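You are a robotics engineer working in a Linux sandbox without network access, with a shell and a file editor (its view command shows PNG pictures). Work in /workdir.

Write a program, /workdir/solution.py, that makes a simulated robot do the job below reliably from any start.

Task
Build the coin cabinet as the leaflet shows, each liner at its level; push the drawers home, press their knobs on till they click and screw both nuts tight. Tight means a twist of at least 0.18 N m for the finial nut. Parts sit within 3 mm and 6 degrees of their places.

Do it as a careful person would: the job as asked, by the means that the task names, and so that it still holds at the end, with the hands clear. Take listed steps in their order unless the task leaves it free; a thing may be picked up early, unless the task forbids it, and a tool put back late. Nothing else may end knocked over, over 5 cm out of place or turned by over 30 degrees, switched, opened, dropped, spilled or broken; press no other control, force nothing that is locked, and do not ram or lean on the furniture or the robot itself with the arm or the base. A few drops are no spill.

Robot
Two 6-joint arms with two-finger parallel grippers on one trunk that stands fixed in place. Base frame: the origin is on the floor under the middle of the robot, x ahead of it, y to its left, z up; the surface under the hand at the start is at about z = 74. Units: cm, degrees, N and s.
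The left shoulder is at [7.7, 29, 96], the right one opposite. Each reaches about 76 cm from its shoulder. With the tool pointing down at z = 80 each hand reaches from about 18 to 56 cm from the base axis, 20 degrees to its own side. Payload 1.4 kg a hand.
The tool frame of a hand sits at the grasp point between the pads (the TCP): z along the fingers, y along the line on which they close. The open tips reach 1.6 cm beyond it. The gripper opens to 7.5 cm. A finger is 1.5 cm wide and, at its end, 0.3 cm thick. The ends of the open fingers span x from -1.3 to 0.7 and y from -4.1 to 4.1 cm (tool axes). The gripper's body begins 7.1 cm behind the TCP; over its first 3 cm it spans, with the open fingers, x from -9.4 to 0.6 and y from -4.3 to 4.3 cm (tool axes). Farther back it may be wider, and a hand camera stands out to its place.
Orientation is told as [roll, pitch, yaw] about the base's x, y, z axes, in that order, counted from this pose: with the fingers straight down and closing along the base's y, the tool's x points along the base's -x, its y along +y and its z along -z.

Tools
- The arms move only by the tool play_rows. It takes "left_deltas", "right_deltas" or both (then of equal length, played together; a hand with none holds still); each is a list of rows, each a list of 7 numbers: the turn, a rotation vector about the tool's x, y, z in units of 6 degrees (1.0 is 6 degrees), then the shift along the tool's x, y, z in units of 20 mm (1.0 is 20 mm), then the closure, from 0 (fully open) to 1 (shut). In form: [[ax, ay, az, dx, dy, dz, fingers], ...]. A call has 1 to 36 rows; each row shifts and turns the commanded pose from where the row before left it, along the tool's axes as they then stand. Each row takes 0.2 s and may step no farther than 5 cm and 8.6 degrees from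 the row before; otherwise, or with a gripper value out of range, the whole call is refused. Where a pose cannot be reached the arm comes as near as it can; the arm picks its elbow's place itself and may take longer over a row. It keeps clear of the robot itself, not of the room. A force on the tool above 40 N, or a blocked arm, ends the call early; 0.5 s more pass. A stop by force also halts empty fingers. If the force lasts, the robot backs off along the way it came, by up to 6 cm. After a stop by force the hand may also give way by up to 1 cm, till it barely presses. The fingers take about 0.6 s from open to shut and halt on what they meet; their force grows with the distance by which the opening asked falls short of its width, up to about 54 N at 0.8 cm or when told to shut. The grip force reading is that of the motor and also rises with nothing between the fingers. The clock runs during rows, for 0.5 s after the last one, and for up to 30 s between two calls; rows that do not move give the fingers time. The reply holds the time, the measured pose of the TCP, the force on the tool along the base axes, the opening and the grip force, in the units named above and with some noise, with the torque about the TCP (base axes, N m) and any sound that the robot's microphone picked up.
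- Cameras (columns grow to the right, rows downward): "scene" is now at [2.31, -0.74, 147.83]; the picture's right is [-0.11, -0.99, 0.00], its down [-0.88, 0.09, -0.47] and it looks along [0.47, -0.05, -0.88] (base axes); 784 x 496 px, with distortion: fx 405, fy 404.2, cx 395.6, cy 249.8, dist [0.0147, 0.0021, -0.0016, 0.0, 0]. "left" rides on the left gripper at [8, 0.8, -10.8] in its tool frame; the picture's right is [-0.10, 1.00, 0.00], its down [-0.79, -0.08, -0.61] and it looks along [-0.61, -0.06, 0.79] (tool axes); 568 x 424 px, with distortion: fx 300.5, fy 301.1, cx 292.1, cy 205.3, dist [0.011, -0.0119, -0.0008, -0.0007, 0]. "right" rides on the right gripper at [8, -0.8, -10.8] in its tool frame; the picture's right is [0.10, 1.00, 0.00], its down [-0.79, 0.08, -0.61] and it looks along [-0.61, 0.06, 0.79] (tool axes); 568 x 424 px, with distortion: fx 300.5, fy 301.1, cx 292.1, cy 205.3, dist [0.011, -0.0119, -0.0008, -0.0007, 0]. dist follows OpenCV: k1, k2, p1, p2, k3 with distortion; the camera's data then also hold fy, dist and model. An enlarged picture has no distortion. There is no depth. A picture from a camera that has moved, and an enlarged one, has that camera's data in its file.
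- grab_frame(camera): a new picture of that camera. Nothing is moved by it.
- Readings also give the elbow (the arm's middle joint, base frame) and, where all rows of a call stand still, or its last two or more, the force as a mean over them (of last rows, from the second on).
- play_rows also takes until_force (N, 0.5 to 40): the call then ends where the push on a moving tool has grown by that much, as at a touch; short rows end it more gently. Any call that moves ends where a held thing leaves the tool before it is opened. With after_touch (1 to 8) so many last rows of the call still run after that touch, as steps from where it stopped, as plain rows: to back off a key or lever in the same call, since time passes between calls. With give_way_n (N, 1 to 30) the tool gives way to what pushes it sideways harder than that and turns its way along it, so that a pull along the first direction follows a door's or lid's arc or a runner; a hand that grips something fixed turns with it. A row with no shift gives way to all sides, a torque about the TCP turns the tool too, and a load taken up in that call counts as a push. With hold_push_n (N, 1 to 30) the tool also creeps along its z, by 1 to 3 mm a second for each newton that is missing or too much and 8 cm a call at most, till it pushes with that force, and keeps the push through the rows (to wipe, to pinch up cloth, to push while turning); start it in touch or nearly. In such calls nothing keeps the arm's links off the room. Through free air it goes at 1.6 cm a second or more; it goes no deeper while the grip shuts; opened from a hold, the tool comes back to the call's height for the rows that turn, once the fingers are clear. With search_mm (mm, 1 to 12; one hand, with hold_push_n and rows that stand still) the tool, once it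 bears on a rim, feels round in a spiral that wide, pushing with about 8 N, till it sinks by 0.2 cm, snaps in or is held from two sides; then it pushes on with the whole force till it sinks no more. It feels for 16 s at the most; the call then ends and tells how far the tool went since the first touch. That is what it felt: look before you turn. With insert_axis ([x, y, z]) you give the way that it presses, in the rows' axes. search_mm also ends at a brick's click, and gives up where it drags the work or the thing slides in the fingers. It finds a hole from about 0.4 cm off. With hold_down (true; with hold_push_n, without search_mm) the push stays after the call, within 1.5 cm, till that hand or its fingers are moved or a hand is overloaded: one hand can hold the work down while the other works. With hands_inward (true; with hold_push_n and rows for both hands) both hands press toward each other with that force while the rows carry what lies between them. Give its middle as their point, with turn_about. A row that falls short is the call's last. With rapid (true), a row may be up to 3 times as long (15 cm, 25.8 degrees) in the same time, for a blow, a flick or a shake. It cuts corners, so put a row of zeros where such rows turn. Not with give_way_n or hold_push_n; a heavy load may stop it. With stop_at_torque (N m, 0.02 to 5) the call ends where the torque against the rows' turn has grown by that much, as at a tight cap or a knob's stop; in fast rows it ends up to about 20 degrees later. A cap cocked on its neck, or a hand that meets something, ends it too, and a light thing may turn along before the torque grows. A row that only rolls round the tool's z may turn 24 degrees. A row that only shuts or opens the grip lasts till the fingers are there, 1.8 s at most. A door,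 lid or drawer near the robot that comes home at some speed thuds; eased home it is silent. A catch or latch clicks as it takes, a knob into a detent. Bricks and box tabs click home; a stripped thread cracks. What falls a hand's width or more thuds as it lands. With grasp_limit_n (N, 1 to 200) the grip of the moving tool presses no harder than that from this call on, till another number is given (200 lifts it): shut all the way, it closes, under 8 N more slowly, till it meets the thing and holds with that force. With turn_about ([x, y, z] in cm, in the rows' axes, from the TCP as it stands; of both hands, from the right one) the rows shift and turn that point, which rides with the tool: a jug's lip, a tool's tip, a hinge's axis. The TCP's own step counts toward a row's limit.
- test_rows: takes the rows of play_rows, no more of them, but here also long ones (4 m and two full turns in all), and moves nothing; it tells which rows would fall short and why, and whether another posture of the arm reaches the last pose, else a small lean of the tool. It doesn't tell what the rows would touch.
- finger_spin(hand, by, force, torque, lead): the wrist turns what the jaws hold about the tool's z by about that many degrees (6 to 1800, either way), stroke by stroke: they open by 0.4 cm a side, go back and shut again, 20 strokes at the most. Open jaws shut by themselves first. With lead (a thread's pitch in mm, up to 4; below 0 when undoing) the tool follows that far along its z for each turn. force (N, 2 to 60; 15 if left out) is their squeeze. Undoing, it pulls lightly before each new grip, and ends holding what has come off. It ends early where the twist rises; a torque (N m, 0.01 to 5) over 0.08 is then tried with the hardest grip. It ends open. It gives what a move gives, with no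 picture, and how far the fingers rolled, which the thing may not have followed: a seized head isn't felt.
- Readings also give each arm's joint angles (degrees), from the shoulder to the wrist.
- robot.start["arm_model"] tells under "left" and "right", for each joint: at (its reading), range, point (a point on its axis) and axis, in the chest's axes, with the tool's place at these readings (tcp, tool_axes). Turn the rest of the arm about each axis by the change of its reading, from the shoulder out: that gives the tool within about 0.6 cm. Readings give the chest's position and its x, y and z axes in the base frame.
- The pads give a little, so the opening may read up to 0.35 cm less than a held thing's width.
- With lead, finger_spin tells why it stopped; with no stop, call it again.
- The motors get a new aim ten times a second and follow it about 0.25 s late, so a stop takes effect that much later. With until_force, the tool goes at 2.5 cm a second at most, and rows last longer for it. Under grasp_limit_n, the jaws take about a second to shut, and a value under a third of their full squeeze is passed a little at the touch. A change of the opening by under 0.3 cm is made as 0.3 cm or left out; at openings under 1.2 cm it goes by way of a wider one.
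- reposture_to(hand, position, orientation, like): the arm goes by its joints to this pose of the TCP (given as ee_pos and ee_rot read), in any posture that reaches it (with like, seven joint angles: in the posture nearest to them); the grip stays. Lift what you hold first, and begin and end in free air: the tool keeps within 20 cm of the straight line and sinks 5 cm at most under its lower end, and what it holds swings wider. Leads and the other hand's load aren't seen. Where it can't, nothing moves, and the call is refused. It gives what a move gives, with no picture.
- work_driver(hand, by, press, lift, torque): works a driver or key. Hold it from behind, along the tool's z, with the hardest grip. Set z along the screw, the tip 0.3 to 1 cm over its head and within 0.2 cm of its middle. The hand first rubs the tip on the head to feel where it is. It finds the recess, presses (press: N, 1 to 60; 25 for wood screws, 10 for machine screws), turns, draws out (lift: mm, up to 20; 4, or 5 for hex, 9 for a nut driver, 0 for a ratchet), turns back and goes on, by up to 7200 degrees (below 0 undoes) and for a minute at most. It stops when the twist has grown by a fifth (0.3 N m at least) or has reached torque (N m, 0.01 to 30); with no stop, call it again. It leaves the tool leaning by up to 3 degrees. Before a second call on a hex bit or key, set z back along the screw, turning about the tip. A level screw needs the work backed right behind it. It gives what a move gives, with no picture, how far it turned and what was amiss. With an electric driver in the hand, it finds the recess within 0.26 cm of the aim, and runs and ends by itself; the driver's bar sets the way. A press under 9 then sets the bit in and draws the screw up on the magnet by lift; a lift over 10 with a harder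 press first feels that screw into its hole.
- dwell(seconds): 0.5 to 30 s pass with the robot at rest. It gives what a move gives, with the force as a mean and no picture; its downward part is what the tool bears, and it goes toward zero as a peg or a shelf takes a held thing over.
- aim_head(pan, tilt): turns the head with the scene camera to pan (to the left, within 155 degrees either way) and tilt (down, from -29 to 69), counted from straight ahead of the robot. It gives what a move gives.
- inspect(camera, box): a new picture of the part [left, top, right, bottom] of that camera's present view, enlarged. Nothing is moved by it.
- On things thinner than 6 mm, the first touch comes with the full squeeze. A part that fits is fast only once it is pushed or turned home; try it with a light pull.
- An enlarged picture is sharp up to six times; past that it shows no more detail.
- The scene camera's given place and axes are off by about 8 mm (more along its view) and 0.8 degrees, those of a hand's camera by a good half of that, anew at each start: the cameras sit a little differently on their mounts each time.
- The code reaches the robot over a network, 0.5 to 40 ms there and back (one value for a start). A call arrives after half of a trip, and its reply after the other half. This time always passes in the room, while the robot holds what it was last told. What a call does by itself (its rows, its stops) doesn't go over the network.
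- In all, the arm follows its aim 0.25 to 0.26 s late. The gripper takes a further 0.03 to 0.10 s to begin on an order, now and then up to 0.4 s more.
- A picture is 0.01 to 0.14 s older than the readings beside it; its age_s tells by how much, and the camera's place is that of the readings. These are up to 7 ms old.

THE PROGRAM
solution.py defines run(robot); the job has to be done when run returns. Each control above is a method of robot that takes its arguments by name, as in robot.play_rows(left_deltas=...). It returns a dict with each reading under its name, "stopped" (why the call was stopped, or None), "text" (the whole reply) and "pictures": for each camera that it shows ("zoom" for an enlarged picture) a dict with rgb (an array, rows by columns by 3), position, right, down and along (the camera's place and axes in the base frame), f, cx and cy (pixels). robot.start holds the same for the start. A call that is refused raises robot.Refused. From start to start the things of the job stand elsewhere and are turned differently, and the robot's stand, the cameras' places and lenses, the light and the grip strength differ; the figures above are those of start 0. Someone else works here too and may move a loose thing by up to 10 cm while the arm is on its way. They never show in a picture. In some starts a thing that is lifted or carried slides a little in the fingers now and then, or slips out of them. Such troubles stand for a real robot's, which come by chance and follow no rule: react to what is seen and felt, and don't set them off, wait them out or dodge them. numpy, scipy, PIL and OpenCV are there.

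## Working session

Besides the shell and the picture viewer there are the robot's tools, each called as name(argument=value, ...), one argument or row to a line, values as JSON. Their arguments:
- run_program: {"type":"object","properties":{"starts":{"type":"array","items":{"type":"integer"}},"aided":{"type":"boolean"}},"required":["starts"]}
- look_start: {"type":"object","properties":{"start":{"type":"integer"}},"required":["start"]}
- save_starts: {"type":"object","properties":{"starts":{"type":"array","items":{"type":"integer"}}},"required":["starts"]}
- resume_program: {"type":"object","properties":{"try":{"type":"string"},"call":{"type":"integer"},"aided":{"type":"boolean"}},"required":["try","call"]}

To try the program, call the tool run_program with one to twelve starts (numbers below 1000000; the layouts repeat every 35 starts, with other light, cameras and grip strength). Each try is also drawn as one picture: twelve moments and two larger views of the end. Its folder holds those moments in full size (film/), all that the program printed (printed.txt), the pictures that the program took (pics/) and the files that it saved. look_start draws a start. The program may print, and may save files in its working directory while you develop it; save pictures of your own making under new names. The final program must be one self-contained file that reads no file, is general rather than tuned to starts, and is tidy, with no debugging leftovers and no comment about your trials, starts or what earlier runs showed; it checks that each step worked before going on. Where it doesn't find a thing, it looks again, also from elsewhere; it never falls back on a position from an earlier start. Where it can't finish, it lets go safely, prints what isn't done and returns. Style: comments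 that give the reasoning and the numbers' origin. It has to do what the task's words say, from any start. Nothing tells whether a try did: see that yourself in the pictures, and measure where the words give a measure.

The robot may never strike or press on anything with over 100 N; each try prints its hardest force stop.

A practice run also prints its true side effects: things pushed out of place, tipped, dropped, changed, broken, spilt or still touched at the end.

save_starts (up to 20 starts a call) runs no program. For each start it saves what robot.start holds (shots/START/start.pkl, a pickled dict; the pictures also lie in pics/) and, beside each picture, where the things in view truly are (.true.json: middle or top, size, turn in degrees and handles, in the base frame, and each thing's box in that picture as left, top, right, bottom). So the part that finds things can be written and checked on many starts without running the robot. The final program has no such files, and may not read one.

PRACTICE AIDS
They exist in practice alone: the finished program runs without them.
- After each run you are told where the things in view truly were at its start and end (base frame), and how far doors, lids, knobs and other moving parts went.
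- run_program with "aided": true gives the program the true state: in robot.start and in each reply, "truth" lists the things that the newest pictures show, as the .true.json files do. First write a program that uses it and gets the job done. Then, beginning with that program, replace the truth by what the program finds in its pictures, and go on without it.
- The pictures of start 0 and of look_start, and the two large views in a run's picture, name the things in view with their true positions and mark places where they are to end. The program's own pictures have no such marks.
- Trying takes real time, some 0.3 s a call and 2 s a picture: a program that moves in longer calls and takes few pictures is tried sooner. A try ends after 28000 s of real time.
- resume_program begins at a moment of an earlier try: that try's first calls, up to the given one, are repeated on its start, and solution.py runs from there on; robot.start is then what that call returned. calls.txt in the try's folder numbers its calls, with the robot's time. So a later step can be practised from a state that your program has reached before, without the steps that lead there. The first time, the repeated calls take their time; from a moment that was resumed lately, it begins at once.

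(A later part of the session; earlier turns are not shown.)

View /workdir/runs/054_start100/film.png

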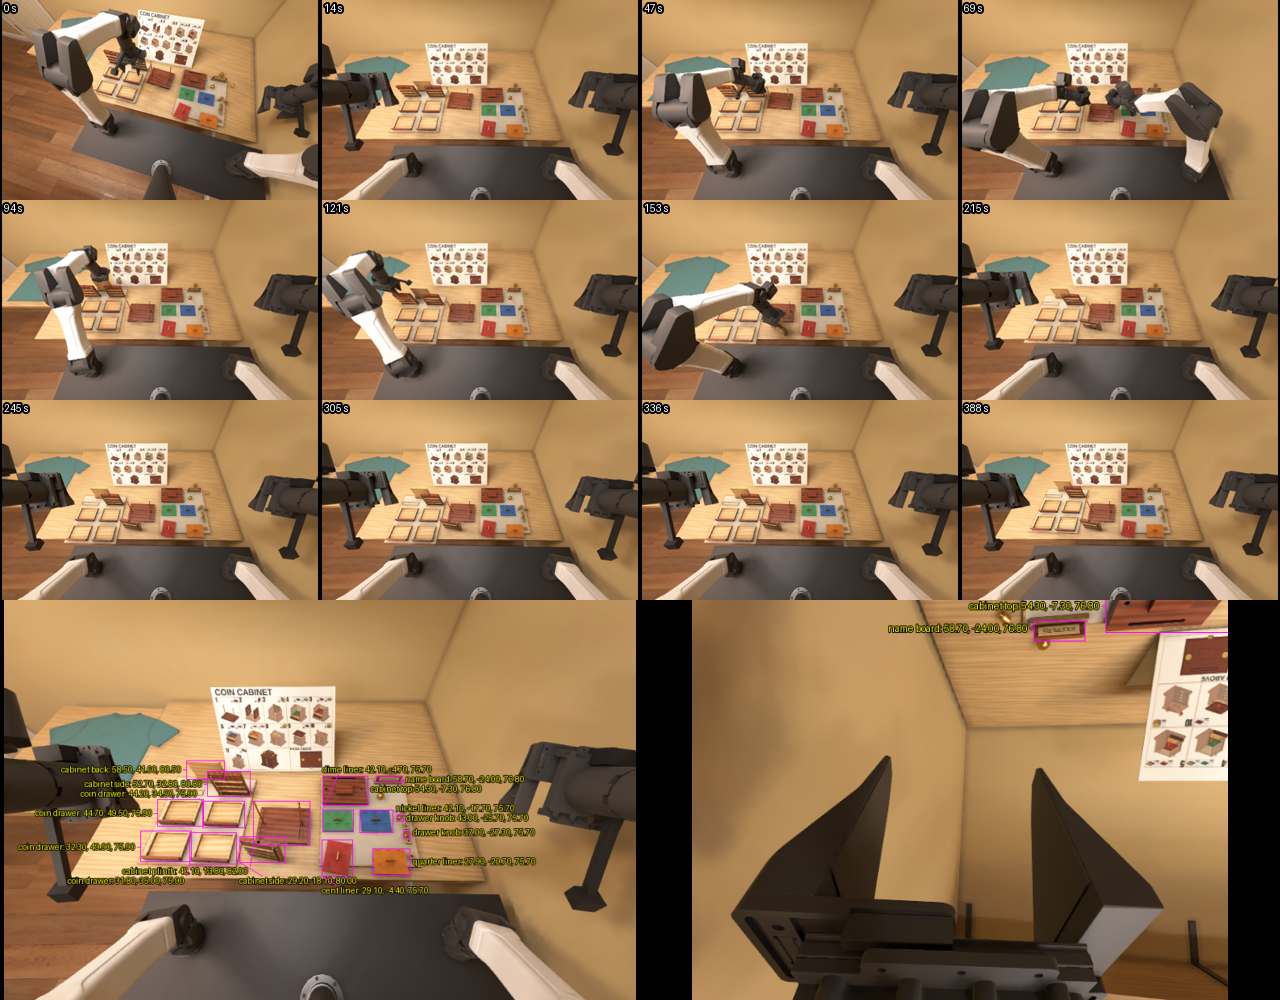

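View /workdir/runs/054_start101/film.png

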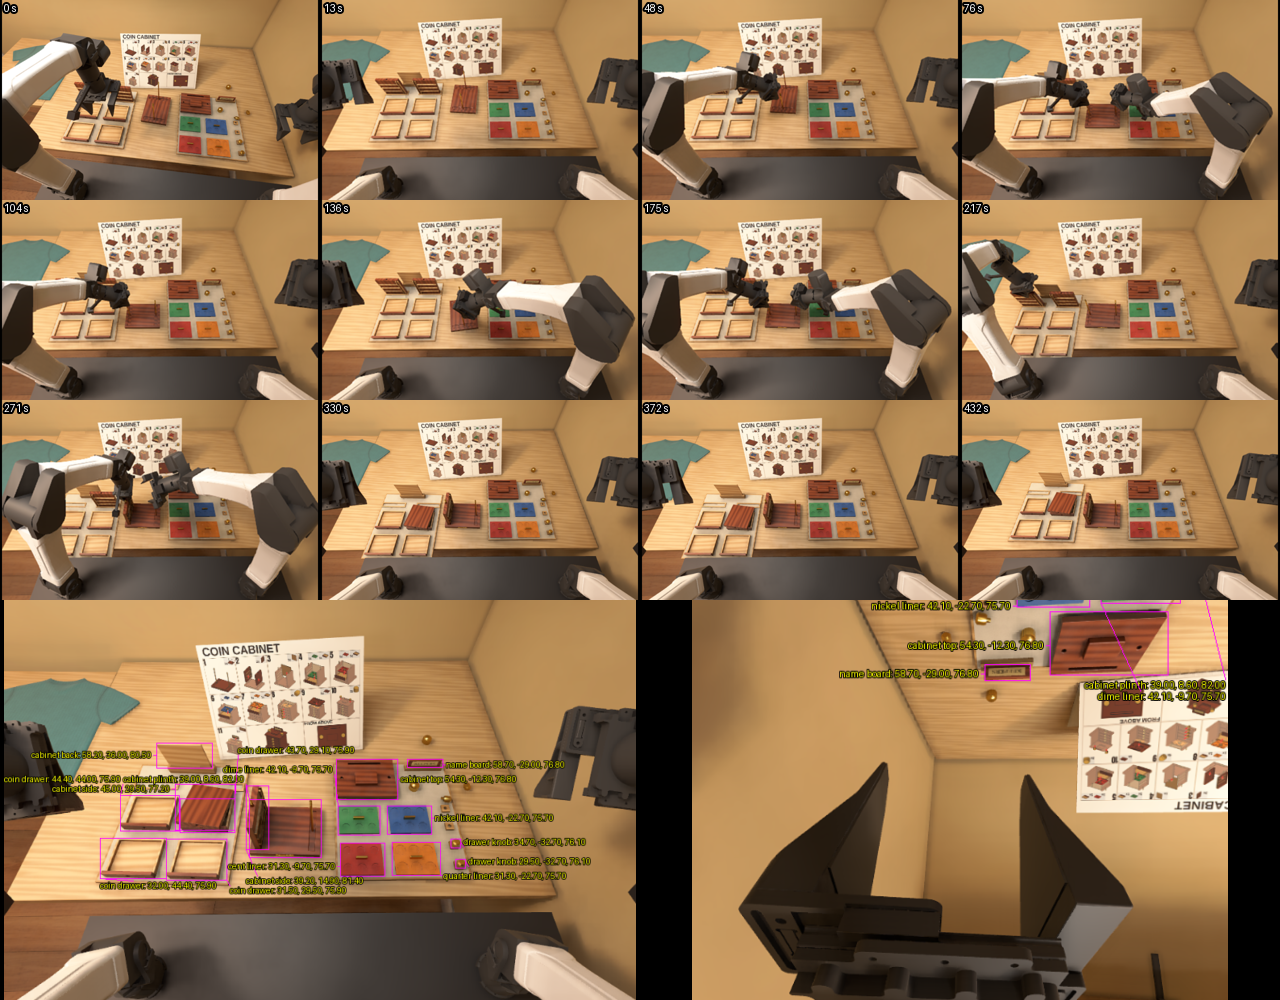

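```bash
cd /workdir; for d in runs/04[0-9]_* runs/05[0-9]_*; do [ -f $d/printed.txt ] || continue; s=$(grep -i "left the tool\|slipped" $d/printed.txt | cut -d: -f1 | tr '\n' ','); [ -n "$s" ] && echo "$(basename $d) $s => $(grep -c . $d/printed.txt) $(grep "all done\|not done" $d/printed.txt)"; done; ls -d runs/04[0-9]_* runs/05[0-9]_* | wc -l; cat src/b_parts.py
```

```text
042_start10 nut 2, => 6 not done: nut 2
043_start13 liner 2, => 13 
043_start16 nut 1,nut 1, => 12 not done: nut 2
043_start21 liner 2,liner 2,liner 4, => 5 all done
045_start32 drawer 2, => 12 not done: knob 4
047_start35 drawer 1, => 14 not done: knob 2
047_start58 drawer 1,nut 2, => 3 all done
047_start67 knob 4, => 4 all done
051_start45 drawer 1,drawer 2, => 12 all done
051_start48 drawer 3,drawer 4, => 3 all done
051_start49 knob 3, => 4 all done
051_start53 nut 1,nut 2, => 7 all done
052_start60 right tray back, => 2 all done
052_start62 drawer 2, => 2 all done
054_start100 left side, => 11 not done: left side
054_start101 right side, => 11 not done: right side
054_start105 drawer 1, => 2 all done
054_start93 drawer 2,nut 2, => 15 not done: nut 2
100
# ---------------------------------------------------------------------------
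# Shapes
# ---------------------------------------------------------------------------
EDGE_NOISE = 0.4    # pixels
SHAPE_ERROR = 0.025  # cm
PIXEL_CENTRE = -0.5


class Shape:
    """Boxes that hide and collide, and edges that a camera can see."""
    step = 0.2   # cm between the samples along an edge

    def __init__(self):
        self.lo, self.hi = np.zeros((0, 3)), np.zeros((0, 3))
        self.points, self.along = np.zeros((0, 3)), np.zeros((0, 3))
        self.rods = []

    def solid(self, xs, ys, zs):
        span = np.sort([xs, ys, zs], axis=1)
        self.lo, self.hi = np.vstack([self.lo, span[:, 0]]), np.vstack([self.hi, span[:, 1]])
        self.bounds = self.lo.min(0), self.hi.max(0)
        self.corners = corners(*self.bounds)

    def edge(self, a, b):
        a, b = np.array(a, float), np.array(b, float)
        length = np.linalg.norm(b - a)
        n = int(round(length, 1) / self.step + 0.5) - 1
        if n > 0:
            self.points = np.vstack([self.points, np.linspace(a, b, n + 2)[1:-1]])
            self.along = np.vstack([self.along, np.tile((b - a) / length, (n, 1))])

    def frame(self, xs, ys, zs):
        """The edges of a box or, where one span is a single number, of a rectangle."""
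        spans = [np.atleast_1d(s) for s in (xs, ys, zs)]
        for k in range(3):
            if len(spans[k]) == 2:
                for corner in itertools.product(*[s[:1] if i == k else s for i, s in enumerate(spans)]):
                    self.edge(corner, [spans[k][1] if i == k else c for i, c in enumerate(corner)])

    def block(self, xs, ys, zs):
        self.solid(xs, ys, zs)
        self.frame(xs, ys, zs)

    def ring(self, centre, radius, axis=2):
        u, v = np.eye(3)[(axis + 1) % 3], np.eye(3)[(axis + 2) % 3]
        a = np.linspace(0, 2 * np.pi, max(16, int(2 * np.pi * radius / self.step)), endpoint=False)[:, None]
        self.points = np.vstack([self.points, centre + radius * (np.cos(a) * u + np.sin(a) * v)])
        self.along = np.vstack([self.along, np.cos(a) * v - np.sin(a) * u])

    def rod(self, a, b, radius):
        """A round bar; its two contours depend on where it is seen from."""
        a, b = np.array(a, float), np.array(b, float)
        n = max(3, int(round(np.linalg.norm(b - a), 1) / self.step))
        self.rods.append((np.linspace(a, b, n), unit(b - a), radius))

    def outline(self, eye):
        points, along = [self.points], [self.along]
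        for line, axis, radius in self.rods:
            side = unit(np.cross(axis, eye - line[0]))
            points += [line + radius * side, line - radius * side]
            along += [np.tile(axis, (2 * len(line), 1))]
        return np.vstack(points), np.vstack(along)


class Turned(Shape):
    """A round part, from its profile of (z, radius) points; only its contour is trusted, as brass glints."""
    step = 0.06

    def __init__(self, profile, boxes):
        super().__init__()
        self.profile = np.array(profile, float)
        for radius, zs in boxes:
            self.solid(both(radius), both(radius), zs)

    def outline(self, eye):
        z, r = self.profile.T
        dz, dr = np.diff(z), np.diff(r)
        # A band of the profile faces the eye within this angle of the eye's bearing.
        limit = (r[:-1] * dz + dr * (eye[2] - z[:-1])) / np.maximum(math.hypot(*eye[:2]) * dz, 1e-9)
        half = np.arccos(np.clip(limit, -1, 1))
        corners = np.array([(k, half[i]) for i in range(len(dz)) for k in (i, i + 1)])
        path = np.c_[z[corners[:, 0].astype(int)], r[corners[:, 0].astype(int)], corners[:, 1]]
        samples = []
        for a, b in zip(path, path[1:]):
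            if a[2] == b[2] and a[2] in (0, np.pi):
                continue
            n = max(1, round(math.hypot(*(b - a)[:2], a[1] * (b[2] - a[2])) / self.step))
            samples += [(a + (b - a) * (i + 0.5) / n, b - a) for i in range(n) if np.abs(b - a).max() > 1e-6]
        if not samples:
            return self.points, self.along
        (height, radius, angle), (up, out, around) = np.array(samples).transpose(1, 2, 0)
        points, along = [], []
        for hand in (-1, 1):
            bearing = math.atan2(eye[1], eye[0]) + hand * angle
            radial = np.c_[np.cos(bearing), np.sin(bearing), 0 * bearing]
            points.append(radius[:, None] * radial + height[:, None] * EZ)
            along.append(out[:, None] * radial + (hand * around * radius)[:, None] * np.cross(EZ, radial) + up[:, None] * EZ)
        points, along = np.vstack(points), unit(np.vstack(along) + 1e-9)
        ray = points[:, None] + np.linspace(0.1, 3, 20)[:, None] * unit(eye - points)[:, None]
        inside = np.hypot(ray[..., 0], ray[..., 1]) < np.interp(ray[..., 2], z, r, 0, 0) - 0.02
        shown = ~inside.any(1)
        return points[shown], along[shown]


def both(x):
    return -x, x


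# The kit, measured in the cameras' pictures. Each part's frame lies under its middle, with x
# toward the cabinet's back and y to the left as it is built in; the plinth's frame is the cabinet's.
TABLE_Z, TRAY_HEIGHT, TOP_REST = 74.0, 0.8, 1.6
PLINTH_HEIGHT, ROD_Y, ROD_TIP = 1.68, 6.5, 15.9
SIDE_FOOT, SIDE_HEIGHT, RAIL_TOPS = 1.38, 12.0, (3.33, 6.14, 8.95)
TOP_FOOT, TOP_THICKNESS = SIDE_FOOT + SIDE_HEIGHT, 1.17
DRAWER_FRONT, DRAWER_LEVELS = -5.46, (PLINTH_HEIGHT,) + tuple(SIDE_FOOT + z for z in RAIL_TOPS)
DRAWER_LENGTH, DRAWER_WALL, LINER_SEAT = 9.57, 1.2, (4.94, 0, 0.46)
KNOB_HOLE, KNOB_LENGTH, PIN_LENGTH = 1.2, 1.8, 0.7
# A nut sits on the rod's tip this far above the top, and its thread takes it down by a millimetre a turn.
NUT_WIDTH, NUT_RUN, NUT_PITCH = 2.6, 0.65, 0.1
WELL_RADII = {'green': 0.95, 'red': 1.01, 'blue': 1.12, 'orange': 1.28}


def plinth_shape():
    s = Shape()
    s.block(both(6.6), both(8.5), (0, PLINTH_HEIGHT))
    s.frame(-6.68, both(2.22), (0.27, 1.45))
    for k in both(1):
        s.frame(both(5.59), (k * 5.76, k * 7.3), PLINTH_HEIGHT)
        s.rod((0, k * ROD_Y, PLINTH_HEIGHT + 0.3), (0, k * ROD_Y, ROD_TIP - 0.4), 0.24)
        s.solid(both(0.16), (k * ROD_Y - 0.16, k * ROD_Y + 0.16), (PLINTH_HEIGHT, ROD_TIP))
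    return s


def side_shape(inward):
    s = Shape()
    s.block(both(5.5), both(0.66), (0, SIDE_HEIGHT))
    s.ring((0, 0, SIDE_HEIGHT), 0.35)
    proud = (inward * 0.66, inward * 1.22)
    for z in RAIL_TOPS:
        s.block((-5.42, 4.12), proud, (z - 0.3, z))
    for strip in ((4.12, 4.5), (5.12, 5.49)):
        s.block(strip, proud, (0.53, SIDE_HEIGHT - 0.53))
    return s


def back_shape():
    s = Shape()
    s.block(both(0.25), both(5.75), (0, 11.5))
    return s


def drawer_shape():
    """Its frame lies under the middle of the front face."""
    s = Shape()
    s.block((0, 0.79), both(5.74), (0, 2.3))
    s.ring((0, 0, KNOB_HOLE), 0.46, 0)
    s.frame((0.79, 9.57), both(5.73), (0, 1.2))
    s.frame((0.79, 9.09), both(5.22), (0.46, 1.2))
    s.solid((0.79, 9.57), both(5.73), (0, 0.46))
    s.solid((9.09, 9.57), both(5.73), (0, 1.2))
    for k in both(1):
        s.solid((0.79, 9.57), (k * 5.22, k * 5.73), (0, 1.2))
    return s


def liner_shape(well):
    s = Shape()
    s.block(both(4.05), both(5.1), (0, 0.55))
    s.block(both(0.21), both(1.35), (0.55, 1.8))
    for x, y in itertools.product(both(2.2), (-3.3, 0, 3.3)):
        s.ring((x, y, 0.55), well)
    return s


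def top_shape():
    s = Shape()
    s.block(both(6.1), both(8.0), (0, TOP_THICKNESS))
    s.block((-2.76, 1.1), both(2.96), (TOP_THICKNESS, 2.4))
    s.frame((4.48, 5.08), both(4.54), TOP_THICKNESS)
    for y in both(ROD_Y):
        s.ring((0, y, TOP_THICKNESS), 0.35)
    return s


def board_shape():
    s = Shape()
    s.block(both(0.3), both(4.5), (0, 4.0))
    s.frame(-0.31, both(3.65), (1.69, 3.6))
    return s


def tray_shape(half_width, holders):
    s = Shape()
    s.block(both(17.24), both(half_width), (0, TRAY_HEIGHT))
    s.frame(both(16.77), both(half_width - 0.47), TRAY_HEIGHT)
    for xs, ys, height in holders:
        s.block(xs, ys, (TRAY_HEIGHT, TRAY_HEIGHT + height))
    return s


def slab(xs, ys, zs):
    s = Shape()
    s.solid(xs, ys, zs)
    return s


KNOB_HOLDERS = [(-14.0 + 5.2 * i, -13.22) for i in range(4)]
SHAPES = {
    'plinth': plinth_shape(), 'left side': side_shape(-1), 'right side': side_shape(1), 'back': back_shape(),
    'drawer': drawer_shape(), 'top': top_shape(), 'board': board_shape(),
    **{colour: liner_shape(well) for colour, well in WELL_RADII.items()},
    # A knob's frame lies where its pin leaves it, with z away from the pin.
    'knob': Turned([(-0.7, 0), (-0.7, 0.29), (-0.63, 0.35), (0, 0.35), (0, 0.7), (0.4, 0.9), (1.5, 0.9), (1.8, 0.6), (1.8, 0)],
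                   [(0.3, (-0.7, 0)), (0.8, (0, 1.8))]),
    'nut': Turned([(0, 0), (0, 1.3), (1.6, 1.3), (1.6, 1.24), (1.95, 1.02), (2.25, 0.58), (2.42, 0)],
                  [(1.15, (0, 1.8)), (0.7, (1.8, 2.4))]),
    'left tray': tray_shape(15.5, [((8.55, 11.45), (2.85, 15.15), 0.3), ((8.55, 11.45), (-15.15, -2.85), 0.3),
                                   ((14.38, 16.02), both(6.49), 2.3)]),
    'right tray': tray_shape(15.97, [((14.3, 16.2), (-14.73, -4.35), 1.1)]
                             + [((x - 1.02, x + 1.02), (y - 1.02, y + 1.02), 0.68) for x, y in KNOB_HOLDERS]),
}
# The top lies on battens.
SHAPES['right tray'].solid((4.9, 16.7), (-0.6, 15.0), (TRAY_HEIGHT, TOP_REST - 0.05))
```

```bash
cd /workdir; sed -n 1,130p src/i_grips.py; cat src/e_find.py | sed -n 1,135p
```

```text
# ---------------------------------------------------------------------------
# Ways to hold each part, and the choice of arm, grip and, if need be, a place to change grip
# ---------------------------------------------------------------------------
SPARE = 0.4         # the least gap between an opened finger and the part
PANELS = {'left side': 1.2, 'right side': 1.2, 'back': 3.0, 'board': 1.8}    # cm that clear their holders


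class Grip:
    """The tool's pose in a part's frame, the width between the fingers, and how much it is disliked.

    back is how far the hand draws back along its fingers to be well clear of the part. A grip that is
    not firm will do to move a part, but not to fit it.
    """

    def __init__(self, T, width, cost, back=2.8, firm=True):
        self.T, self.width, self.cost, self.back, self.firm = T, width, cost, back, firm
        # As a last resort a finger may brush against something.
        self.least_room = 0.05 if firm else -0.2


def drawn_back(T, distance):
    """One tool pose or many, drawn back along the fingers."""
    return shifted(T, -np.asarray(distance)[..., None] * T[..., :3, 2])


def pinches(tips, across, tilts, width, cost=0.0, down=-EZ, firm=True):
    """Grips that close along across and reach down to one of the tips, leaning by the tilts."""
    grips = []
    for tip, tilt, y in itertools.product(tips, tilts, (across, -across)):
        z = rot(across, tilt) @ down
        # A leaning finger reaches the tip with its lower corner, 0.72 cm from its middle.
        end = tip + 0.72 * np.clip(tilt / 30, -1, 1) * np.cross(across, z)
        T = pose(end - FINGERTIP * z, np.c_[np.cross(y, z), y, z])
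        grips.append(Grip(T, width, cost + 0.3 * (tilt / 60) ** 2, firm=firm))
    return grips


def grip_table():
    leans, fine = range(-75, 76, 15), range(-60, 61, 5)
    # A side is held above its upper rail, the drawer's front above the liner.
    side = pinches([(x, 0, 9.5) for x in (-3.5, -1, 2)], EY, leans, 1.32)
    liner = pinches([(0, 0, 0.85)], EX, leans[1:-1], 0.42) + pinches([(0, 0, 0.85)], EY, leans[1:-1], 2.7, 1, firm=False)
    table = {
        'left side': side, 'right side': side,
        'back': pinches([(0, y, 9.6) for y in (-3, -1.5, 0, 1.5, 3)], EX, fine, 0.5),
        'drawer': [g for y in (-3.7, -2, 0, 2, 3.7) for g in pinches([(0.395, y, 1.3)], EX, leans[1:-1], 0.79, 0.03 * abs(y))]
        + pinches([(9.33, 0, 0.87)], EX, leans[2:-2], 0.48, 0.8)
        + pinches([(x, y, 0.87) for x in (4, 7) for y in both(5.475)], EY, leans[2:-2], 0.51, 0.8),
        'top': pinches([(-0.83, 0, 1.45)], EX, leans[1:-1], 3.86) + pinches([(-0.83, 0, 1.45)], EY, leans[1:-1], 5.92, 0.1),
        'board': pinches([(0, y, 2.3) for y in (-2.5, 0, 2.5)], EX, fine, 0.6),
        # At the end of its reach the hand lies so flat that its camera leaves only the nut's upper part to hold.
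        'nut': pinches([(0, 0, 0.35)], EY, (-45, -30, 0, 30, 45), NUT_WIDTH)
        + pinches([(-0.3, 0, 0.75)], EY, (49, 53), NUT_WIDTH, 1, firm=False)
        # One that has tumbled is taken from whichever side is up.
        + [grip for down in (rot(EY, tilt) @ -EZ for tilt in range(60, 181, 15))
           for grip in pinches([0.8 * EZ + 0.6 * down], EY, (0,), NUT_WIDTH, 1, down, False)],
        # A knob is taken from the side at which it may lie uppermost.
        # One that lies in a tight place may be taken barely below its middle or by its two ends,
        # and one that stands on its head from the side of its pin.
        'knob': pinches([(-0.62, 0, 1.25)], EY, (-15, 0, 15), 1.8, down=-EX)
        + pinches([(-0.62, 0, 1.5)], EY, (-55, -50, -45, -40, -35, -25), 1.8, down=-EX)
        + pinches([(-0.15, 0, 1.0)], EY, (-30, -15, 0, 15, 30), 1.8, 1.5, -EX, False)
        + pinches([(-0.62, 0, 0.55)] + [(-0.15, y, 0.55) for y in (-0.4, 0, 0.4)], EZ, (0,), 2.5, 2, -EX, False)
        + pinches([(-0.3, 0, 0.9)], EY, (45, 55), 1.8, 1.5, -EX, False),
        **dict.fromkeys(WELL_RADII, liner)}
    backs = np.arange(2.8, 7, 0.5)
    for kind, grips in table.items():
        def room(grip, opening, distances):
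            balls = hand_balls(opening)
            T = np.array([drawn_back(grip.T, d) for d in distances])
            return clearance(placed(balls, T), balls[:, 3], [Body(kind, SHAPES[kind])])

        # Drop the grips for which the hand would run into the part itself, or takes long to get clear of it.
        table[kind] = []
        for grip in grips:
            clear = room(grip, 0, backs) > 0.7
            if clear.any() and (kind in ('nut', 'knob') or room(grip, grip.width + 2 * SPARE, (0, 1, 2)).min() > 0.1):
                grip.back = backs[clear.argmax()]
                table[kind].append(grip)
    return table


def squeezes():
    """Last resorts for a knob that has rolled to the wall. The fingers close at any angle to it, and turn it if they
    do not hold it. Only a lean of about 38 degrees keeps the camera off the wall and the hand's heel off the table."""
    z, r = SHAPES['knob'].profile.T
    grips = []
    for angle in range(0, 180, 10):
        across = rot(EX, angle) @ EZ
        lo, hi = (z * across[2] - r * abs(across[1])).min(), (z * across[2] + r * abs(across[1])).max()
        middle = 0.95 * EZ + ((lo + hi) / 2 - 0.95 * across[2]) * across - 0.72 * EX
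        tips = [middle + offset * np.cross(EX, across) for offset in (-0.5, 0, 0.5)]
        grips += pinches(tips, across, (-38, -20, 20, 38), hi - lo, abs(wrap(angle, 90)) / 15, -EX, False)
    return grips


def hooks(kind):
    """Grips that reach forward over the top edge of an upright panel, to pull it along by."""
    lo, hi = SHAPES[kind].bounds
    grips = []
    for y, tilt, lean, roll, facing in itertools.product(
            (-2.5, 0, 2.5), (15, 25, 35), (-40, -20, 0, 20, 40), both(90), (0, 180)):
        R = rot(EZ, facing) @ rot(EY, 180 - tilt) @ rot(EZ, roll) @ rot(EY, lean)
        # The pads meet the panel with their tips on one face and at its top edge on the other.
        width = (hi[0] - lo[0]) / math.cos(math.radians(tilt)) + 1.5 * math.sin(math.radians(tilt))
        grips.append(Grip(pose((0, y, hi[2] - 0.8) - 0.8 * R[:, 2], R), width, tilt / 30 + abs(lean) / 60 + abs(y) / 8))
    return grips


def pokes():
    """Ways to touch a face that looks along -x with the shut fingers' tips, in the frame of the point touched."""
    grips = []
    for dip, heading, roll in itertools.product(range(15, 91, 15), range(-45, 46, 15), range(0, 360, 90)):
        R = rot(EZ, heading) @ rot(EY, 90 + dip) @ rot(EZ, roll)
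        tips = corners((-0.8, -0.3, FINGERTIP), (0.65, 0.3, FINGERTIP)) @ R.T
        foremost = tips[tips[:, 0] > tips[:, 0].max() - 0.01].mean(0)
        # The hand's camera should be in front of the face, to see it.
        blind = R[0] @ (8, 0, -10.8) - foremost[0] > -2
        grips.append(Grip(pose(-foremost, R), 0, abs(heading) / 40 + 0.3 * (roll % 180 > 0) + 2 * blind))
    return grips


def rakes():
    """Ways to lay the shut fingers flat on a thing, with their tips beyond it, in a frame at its top whose x looks away.

    With its camera at the side the hand can lie flatter, and so reach farther, than for any grip.
    """
    turns = [(rot(EY, 180 - tilt) @ rot(EZ, roll), tilt / 10) for tilt in range(54, 70, 3) for roll in both(90)]
    return [Grip(pose(1.3 * EX - FINGERTIP * R[:, 2], R), 0, cost) for R, cost in turns]

# ---------------------------------------------------------------------------
# Finding things with no idea where they are: the head's pictures are redrawn as seen from
# straight above, and each part's upper face is tried at every place and turn.
# ---------------------------------------------------------------------------
MAP_CORNER, MAP_SIZE, MAP_STEP, POOL = np.array([12.0, -72.0]), (720, 1360), 0.1, 4
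# Colours as log(red / green), log(blue / green) and log(green), less those of the table top,
# which takes out the light's and the camera's cast.
COLOURS = {'mahogany': (0.37, 0.0, -0.72), 'tray': (-0.13, 0.2, 0.0), 'green': (-0.76, -0.05, -0.27),
           'red': (0.73, 0.19, -0.9), 'blue': (-0.53, 0.75, -0.57), 'orange': (0.34, -0.47, -0.38)}
# For each kind: the height of the face that is searched for, and its colour.
FACES = {'left tray': (TRAY_HEIGHT, 'tray'), 'right tray': (TRAY_HEIGHT, 'tray'), 'plinth': (PLINTH_HEIGHT, 'mahogany'),
         'top': (TOP_THICKNESS, 'mahogany'), 'left side': (SIDE_HEIGHT, 'mahogany'), 'right side': (SIDE_HEIGHT, 'mahogany'),
         'back': (11.5, None), 'drawer': (1.2, None), 'board': (4.0, 'mahogany'),
         **{colour: (0.55, colour) for colour in WELL_RADII}}


def log_colour(rgb):
    red, green, blue = np.moveaxis(np.log(np.asarray(rgb, np.float32) + 4), -1, 0)
    return np.stack([red - green, blue - green, green], -1)


def likeness(colour, name):
    return np.exp(-0.5 * (((colour - np.float32(COLOURS[name])) / np.float32((0.1, 0.1, 0.5))) ** 2).sum(-1))


def cell_of(xy):
    return (np.asarray(xy)[..., :2] - MAP_CORNER) / MAP_STEP


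def fill_hull(image, pixels, value=1):
    """Paint the convex hull of (column, row) points."""
    hull = cv2.convexHull(np.rint(np.clip(pixels, -5000, 5000) * 8).astype(np.int32))
    cv2.fillConvexPoly(image, hull, value, cv2.LINE_8, 3)


class Overview:
    """The head camera's pictures of the whole table, coarsest first."""

    def __init__(self, views):
        self.views, self.eye = views, views[0].camera.world[:3, 3]
        self.maps, self.table = {}, 0
        colour = self.from_above(TABLE_Z)[::5, ::5].reshape(-1, 3)
        wood = (colour[:, 0] > 0.15) & (colour[:, 0] < 0.55) & (colour[:, 1] < -0.25) & (colour[:, 2] > 4.2)
        self.maps, self.table = {}, np.median(colour[wood], 0)

    def from_above(self, level):
        level = round(level, 1)
        if level not in self.maps:
            # The way from the table into a picture is smooth: it is worked out at every 8th cell.
            cells = np.moveaxis(np.mgrid[3.5:MAP_SIZE[0]:8, 3.5:MAP_SIZE[1]:8], 0, -1)
            points = np.dstack([cells * MAP_STEP + MAP_CORNER, np.full(cells.shape[:2], level)])
            rgb = np.zeros(MAP_SIZE + (3,), np.uint8)
            for view in self.views:
                pixels = cv2.resize(view.project(points)[0].astype(np.float32), MAP_SIZE[::-1])
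                shown = cv2.remap(view.usable, pixels, None, cv2.INTER_NEAREST) > 0
                np.copyto(rgb, view.sample(view.rgb, pixels), where=shown[..., None])
            self.maps[level] = np.where(rgb.any(2, keepdims=True), log_colour(rgb) - self.table, np.float32(0))
        return self.maps[level]

    def flattened(self, points, level):
        """The cells, as (column, row), on which points fall in the view from above."""
        return cell_of(self.eye + (points - self.eye) * ((level - self.eye[2]) / (points[:, 2:] - self.eye[2])))[:, ::-1]

    def layers(self, level, material):
        """Pooled maps of edges in 8 directions, then of the material, then of its absence."""
        colour = self.from_above(level)
        smooth = cv2.GaussianBlur(colour * np.float32((1.5, 1.5, 1)), (0, 0), 1.0)
        dx, dy = (cv2.Sobel(smooth, -1, *order, scale=1 / 8) for order in ((0, 1), (1, 0)))
        xx, yy, xy = ((a * b) @ np.ones(3, np.float32) for a, b in ((dx, dx), (dy, dy), (dx, dy)))
        layers = []
        for k in range(8):
            c, s = math.cos(k * np.pi / 8), math.sin(k * np.pi / 8)
            across, along = s * s * xx - 2 * s * c * xy + c * c * yy, c * c * xx + 2 * s * c * xy + s * s * yy
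            edge = np.clip((np.sqrt(np.abs(across)) - np.sqrt(np.abs(along)) - 0.015) / 0.04, 0, 1)
            layers.append(cv2.dilate(edge, np.ones((7, 7))))
        like = cv2.blur(likeness(colour, material), (5, 5)) if material else 0 * xx
        return np.rint(100 * np.array(layers + [like, 1 - like])[:, ::POOL, ::POOL]).astype(np.int16)

    def guesses(self, kind, foot, yaws, count, near=None):
        """The poses at which the kind's upper face matches best, within near = (point, radius)."""
        shape, (height, material) = SHAPES[kind], FACES[kind]
        on_face = np.flatnonzero(np.abs(shape.points[:, 2] - height) < 1e-6)
        on_face = on_face[np.linspace(0, len(on_face) - 1, 90).astype(int)]
        lo, hi = shape.points[on_face, :2].min(0), shape.points[on_face, :2].max(0)
        inset = np.minimum(0.8, (hi - lo) / 2)
        rim = np.array([(a, b) for a in np.linspace(0, 1, 9) for b in np.linspace(0, 1, 9) if {a, b} & {0, 1}])
        spots = np.vstack([shape.points[on_face, :2], lo + inset + rim * (hi - lo - 2 * inset), lo - 0.8 + rim * (hi - lo + 1.6)])
        headings = np.arctan2(shape.along[on_face, 1], shape.along[on_face, 0])
        pad = 66
        layers = np.pad(self.layers(foot + height, material), ((0, 0), (pad, pad), (pad, pad)))
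        rows, columns = np.array(MAP_SIZE) // POOL
        scores = np.zeros((len(yaws), rows, columns), np.int16)
        for score, yaw in zip(scores, np.radians(yaws)):
            cells = np.rint(spots @ turn(yaw * EZ)[:2, :2].T / (MAP_STEP * POOL)).astype(int) + pad
            which = np.r_[np.rint((headings + yaw) * 8 / np.pi).astype(int) % 8, [8] * len(rim), [9] * len(rim)]
            for k, (i, j) in zip(which, cells):
                score += layers[k, i:i + rows, j:j + columns]
        places = np.moveaxis(np.mgrid[:rows, :columns], 0, -1) * MAP_STEP * POOL + MAP_CORNER
        if near is not None:
            scores[:, np.linalg.norm(places - near[0][:2], axis=-1) > near[1]] = 0
        found = []
        for _ in range(count):
            k, i, j = np.unravel_index(scores.argmax(), scores.shape)
            found.append(flat_pose(*places[i, j], foot, yaws[k]))
            scores[np.abs(wrap(yaws - yaws[k])) < 15, max(i - 4, 0):i + 5, max(j - 4, 0):j + 5] = 0
        return found

    def coloured(self, part):
        """Whether a liner has its own colour; the other parts are told apart by their shapes."""
        if part.kind not in WELL_RADII:
            return True
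        spots = [(x, y, 0.55) for x in (-3.5, -0.8, 0.8, 3.5) for y in (-4.5, -1.7, 1.7, 4.5)]
        view = self.views[0]
        colour = log_colour(view.sample(view.rgb, view.project(at(part.world, spots))[0])) - self.table
        return max(WELL_RADII, key=lambda name: likeness(colour, name).sum()) == part.kind

    def brass(self, level, known):
        """How much each cell looks like brass: as red as the table, far less blue, not dark, and none of the known bodies."""
        colour = cv2.GaussianBlur(self.from_above(level), (0, 0), 0.8)
        mask = np.clip((-colour[..., 1] - 0.15) / 0.2, 0, 1) * np.clip((0.3 - colour[..., 0]) / 0.08, 0, 1)
        mask *= colour[..., 2] > -1.2
        # The glints are white; they lie inside the patches.
        mask = cv2.morphologyEx(mask, cv2.MORPH_CLOSE, cv2.getStructuringElement(cv2.MORPH_ELLIPSE, (7, 7)))
        for body in known:
            for lo, hi in zip(body.shape.lo, body.shape.hi):
                fill_hull(mask, self.flattened(at(body.world, corners(lo - 0.1, hi + 0.1)), level), 0)
        return mask

    def silhouette(self, body, level, corner, size):
        patch = np.zeros(size, np.float32)
        ring = np.array([(math.cos(a), math.sin(a), 0) for a in np.linspace(0, 2 * np.pi, 16, endpoint=False)])
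        rings = [self.flattened(at(body.world, r * ring + z * EZ), level) - corner[::-1] for z, r in body.shape.profile]
        for a, b in zip(rings, rings[1:]):
            fill_hull(patch, np.vstack([a, b]))
        return patch
```

```bash
cd /workdir; wc -l src/*; cat src/b_parts.py | head -150
```

```text
    13 src/0_head.py
   104 src/a_math.py
   223 src/b_parts.py
   299 src/c_vision.py
    66 src/d_kin.py
   184 src/e_find.py
   203 src/f_plan.py
   233 src/g_arm.py
   439 src/h_bench.py
   250 src/i_grips.py
   605 src/j_hands.py
   530 src/k_job.py
    21 src/y_run.py
  3170 total
# ---------------------------------------------------------------------------
# Shapes
# ---------------------------------------------------------------------------
EDGE_NOISE = 0.4    # pixels
SHAPE_ERROR = 0.025  # cm
PIXEL_CENTRE = -0.5


class Shape:
    """Boxes that hide and collide, and edges that a camera can see."""
    step = 0.2   # cm between the samples along an edge

    def __init__(self):
        self.lo, self.hi = np.zeros((0, 3)), np.zeros((0, 3))
        self.points, self.along = np.zeros((0, 3)), np.zeros((0, 3))
        self.rods = []

    def solid(self, xs, ys, zs):
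        span = np.sort([xs, ys, zs], axis=1)
        self.lo, self.hi = np.vstack([self.lo, span[:, 0]]), np.vstack([self.hi, span[:, 1]])
        self.bounds = self.lo.min(0), self.hi.max(0)
        self.corners = corners(*self.bounds)

    def edge(self, a, b):
        a, b = np.array(a, float), np.array(b, float)
        length = np.linalg.norm(b - a)
        n = int(round(length, 1) / self.step + 0.5) - 1
        if n > 0:
            self.points = np.vstack([self.points, np.linspace(a, b, n + 2)[1:-1]])
            self.along = np.vstack([self.along, np.tile((b - a) / length, (n, 1))])

    def frame(self, xs, ys, zs):
        """The edges of a box or, where one span is a single number, of a rectangle."""
        spans = [np.atleast_1d(s) for s in (xs, ys, zs)]
        for k in range(3):
            if len(spans[k]) == 2:
                for corner in itertools.product(*[s[:1] if i == k else s for i, s in enumerate(spans)]):
                    self.edge(corner, [spans[k][1] if i == k else c for i, c in enumerate(corner)])

    def block(self, xs, ys, zs):
        self.solid(xs, ys, zs)
        self.frame(xs, ys, zs)

    def ring(self, centre, radius, axis=2):
        u, v = np.eye(3)[(axis + 1) % 3], np.eye(3)[(axis + 2) % 3]
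        a = np.linspace(0, 2 * np.pi, max(16, int(2 * np.pi * radius / self.step)), endpoint=False)[:, None]
        self.points = np.vstack([self.points, centre + radius * (np.cos(a) * u + np.sin(a) * v)])
        self.along = np.vstack([self.along, np.cos(a) * v - np.sin(a) * u])

    def rod(self, a, b, radius):
        """A round bar; its two contours depend on where it is seen from."""
        a, b = np.array(a, float), np.array(b, float)
        n = max(3, int(round(np.linalg.norm(b - a), 1) / self.step))
        self.rods.append((np.linspace(a, b, n), unit(b - a), radius))

    def outline(self, eye):
        points, along = [self.points], [self.along]
        for line, axis, radius in self.rods:
            side = unit(np.cross(axis, eye - line[0]))
            points += [line + radius * side, line - radius * side]
            along += [np.tile(axis, (2 * len(line), 1))]
        return np.vstack(points), np.vstack(along)


class Turned(Shape):
    """A round part, from its profile of (z, radius) points; only its contour is trusted, as brass glints."""
    step = 0.06

    def __init__(self, profile, boxes):
        super().__init__()
        self.profile = np.array(profile, float)
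        for radius, zs in boxes:
            self.solid(both(radius), both(radius), zs)

    def outline(self, eye):
        z, r = self.profile.T
        dz, dr = np.diff(z), np.diff(r)
        # A band of the profile faces the eye within this angle of the eye's bearing.
        limit = (r[:-1] * dz + dr * (eye[2] - z[:-1])) / np.maximum(math.hypot(*eye[:2]) * dz, 1e-9)
        half = np.arccos(np.clip(limit, -1, 1))
        corners = np.array([(k, half[i]) for i in range(len(dz)) for k in (i, i + 1)])
        path = np.c_[z[corners[:, 0].astype(int)], r[corners[:, 0].astype(int)], corners[:, 1]]
        samples = []
        for a, b in zip(path, path[1:]):
            if a[2] == b[2] and a[2] in (0, np.pi):
                continue
            n = max(1, round(math.hypot(*(b - a)[:2], a[1] * (b[2] - a[2])) / self.step))
            samples += [(a + (b - a) * (i + 0.5) / n, b - a) for i in range(n) if np.abs(b - a).max() > 1e-6]
        if not samples:
            return self.points, self.along
        (height, radius, angle), (up, out, around) = np.array(samples).transpose(1, 2, 0)
        points, along = [], []
        for hand in (-1, 1):
            bearing = math.atan2(eye[1], eye[0]) + hand * angle
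            radial = np.c_[np.cos(bearing), np.sin(bearing), 0 * bearing]
            points.append(radius[:, None] * radial + height[:, None] * EZ)
            along.append(out[:, None] * radial + (hand * around * radius)[:, None] * np.cross(EZ, radial) + up[:, None] * EZ)
        points, along = np.vstack(points), unit(np.vstack(along) + 1e-9)
        ray = points[:, None] + np.linspace(0.1, 3, 20)[:, None] * unit(eye - points)[:, None]
        inside = np.hypot(ray[..., 0], ray[..., 1]) < np.interp(ray[..., 2], z, r, 0, 0) - 0.02
        shown = ~inside.any(1)
        return points[shown], along[shown]


def both(x):
    return -x, x


# The kit, measured in the cameras' pictures. Each part's frame lies under its middle, with x
# toward the cabinet's back and y to the left as it is built in; the plinth's frame is the cabinet's.
TABLE_Z, TRAY_HEIGHT, TOP_REST = 74.0, 0.8, 1.6
PLINTH_HEIGHT, ROD_Y, ROD_TIP = 1.68, 6.5, 15.9
SIDE_FOOT, SIDE_HEIGHT, RAIL_TOPS = 1.38, 12.0, (3.33, 6.14, 8.95)
TOP_FOOT, TOP_THICKNESS = SIDE_FOOT + SIDE_HEIGHT, 1.17
DRAWER_FRONT, DRAWER_LEVELS = -5.46, (PLINTH_HEIGHT,) + tuple(SIDE_FOOT + z for z in RAIL_TOPS)
DRAWER_LENGTH, DRAWER_WALL, LINER_SEAT = 9.57, 1.2, (4.94, 0, 0.46)
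KNOB_HOLE, KNOB_LENGTH, PIN_LENGTH = 1.2, 1.8, 0.7
# A nut sits on the rod's tip this far above the top, and its thread takes it down by a millimetre a turn.
NUT_WIDTH, NUT_RUN, NUT_PITCH = 2.6, 0.65, 0.1
WELL_RADII = {'green': 0.95, 'red': 1.01, 'blue': 1.12, 'orange': 1.28}


def plinth_shape():
    s = Shape()
    s.block(both(6.6), both(8.5), (0, PLINTH_HEIGHT))
    s.frame(-6.68, both(2.22), (0.27, 1.45))
    for k in both(1):
        s.frame(both(5.59), (k * 5.76, k * 7.3), PLINTH_HEIGHT)
        s.rod((0, k * ROD_Y, PLINTH_HEIGHT + 0.3), (0, k * ROD_Y, ROD_TIP - 0.4), 0.24)
        s.solid(both(0.16), (k * ROD_Y - 0.16, k * ROD_Y + 0.16), (PLINTH_HEIGHT, ROD_TIP))
    return s


def side_shape(inward):
    s = Shape()
    s.block(both(5.5), both(0.66), (0, SIDE_HEIGHT))
    s.ring((0, 0, SIDE_HEIGHT), 0.35)
    proud = (inward * 0.66, inward * 1.22)
    for z in RAIL_TOPS:
        s.block((-5.42, 4.12), proud, (z - 0.3, z))
    for strip in ((4.12, 4.5), (5.12, 5.49)):
        s.block(strip, proud, (0.53, SIDE_HEIGHT - 0.53))
    return s


def back_shape():
    s = Shape()
    s.block(both(0.25), both(5.75), (0, 11.5))
    return s
```

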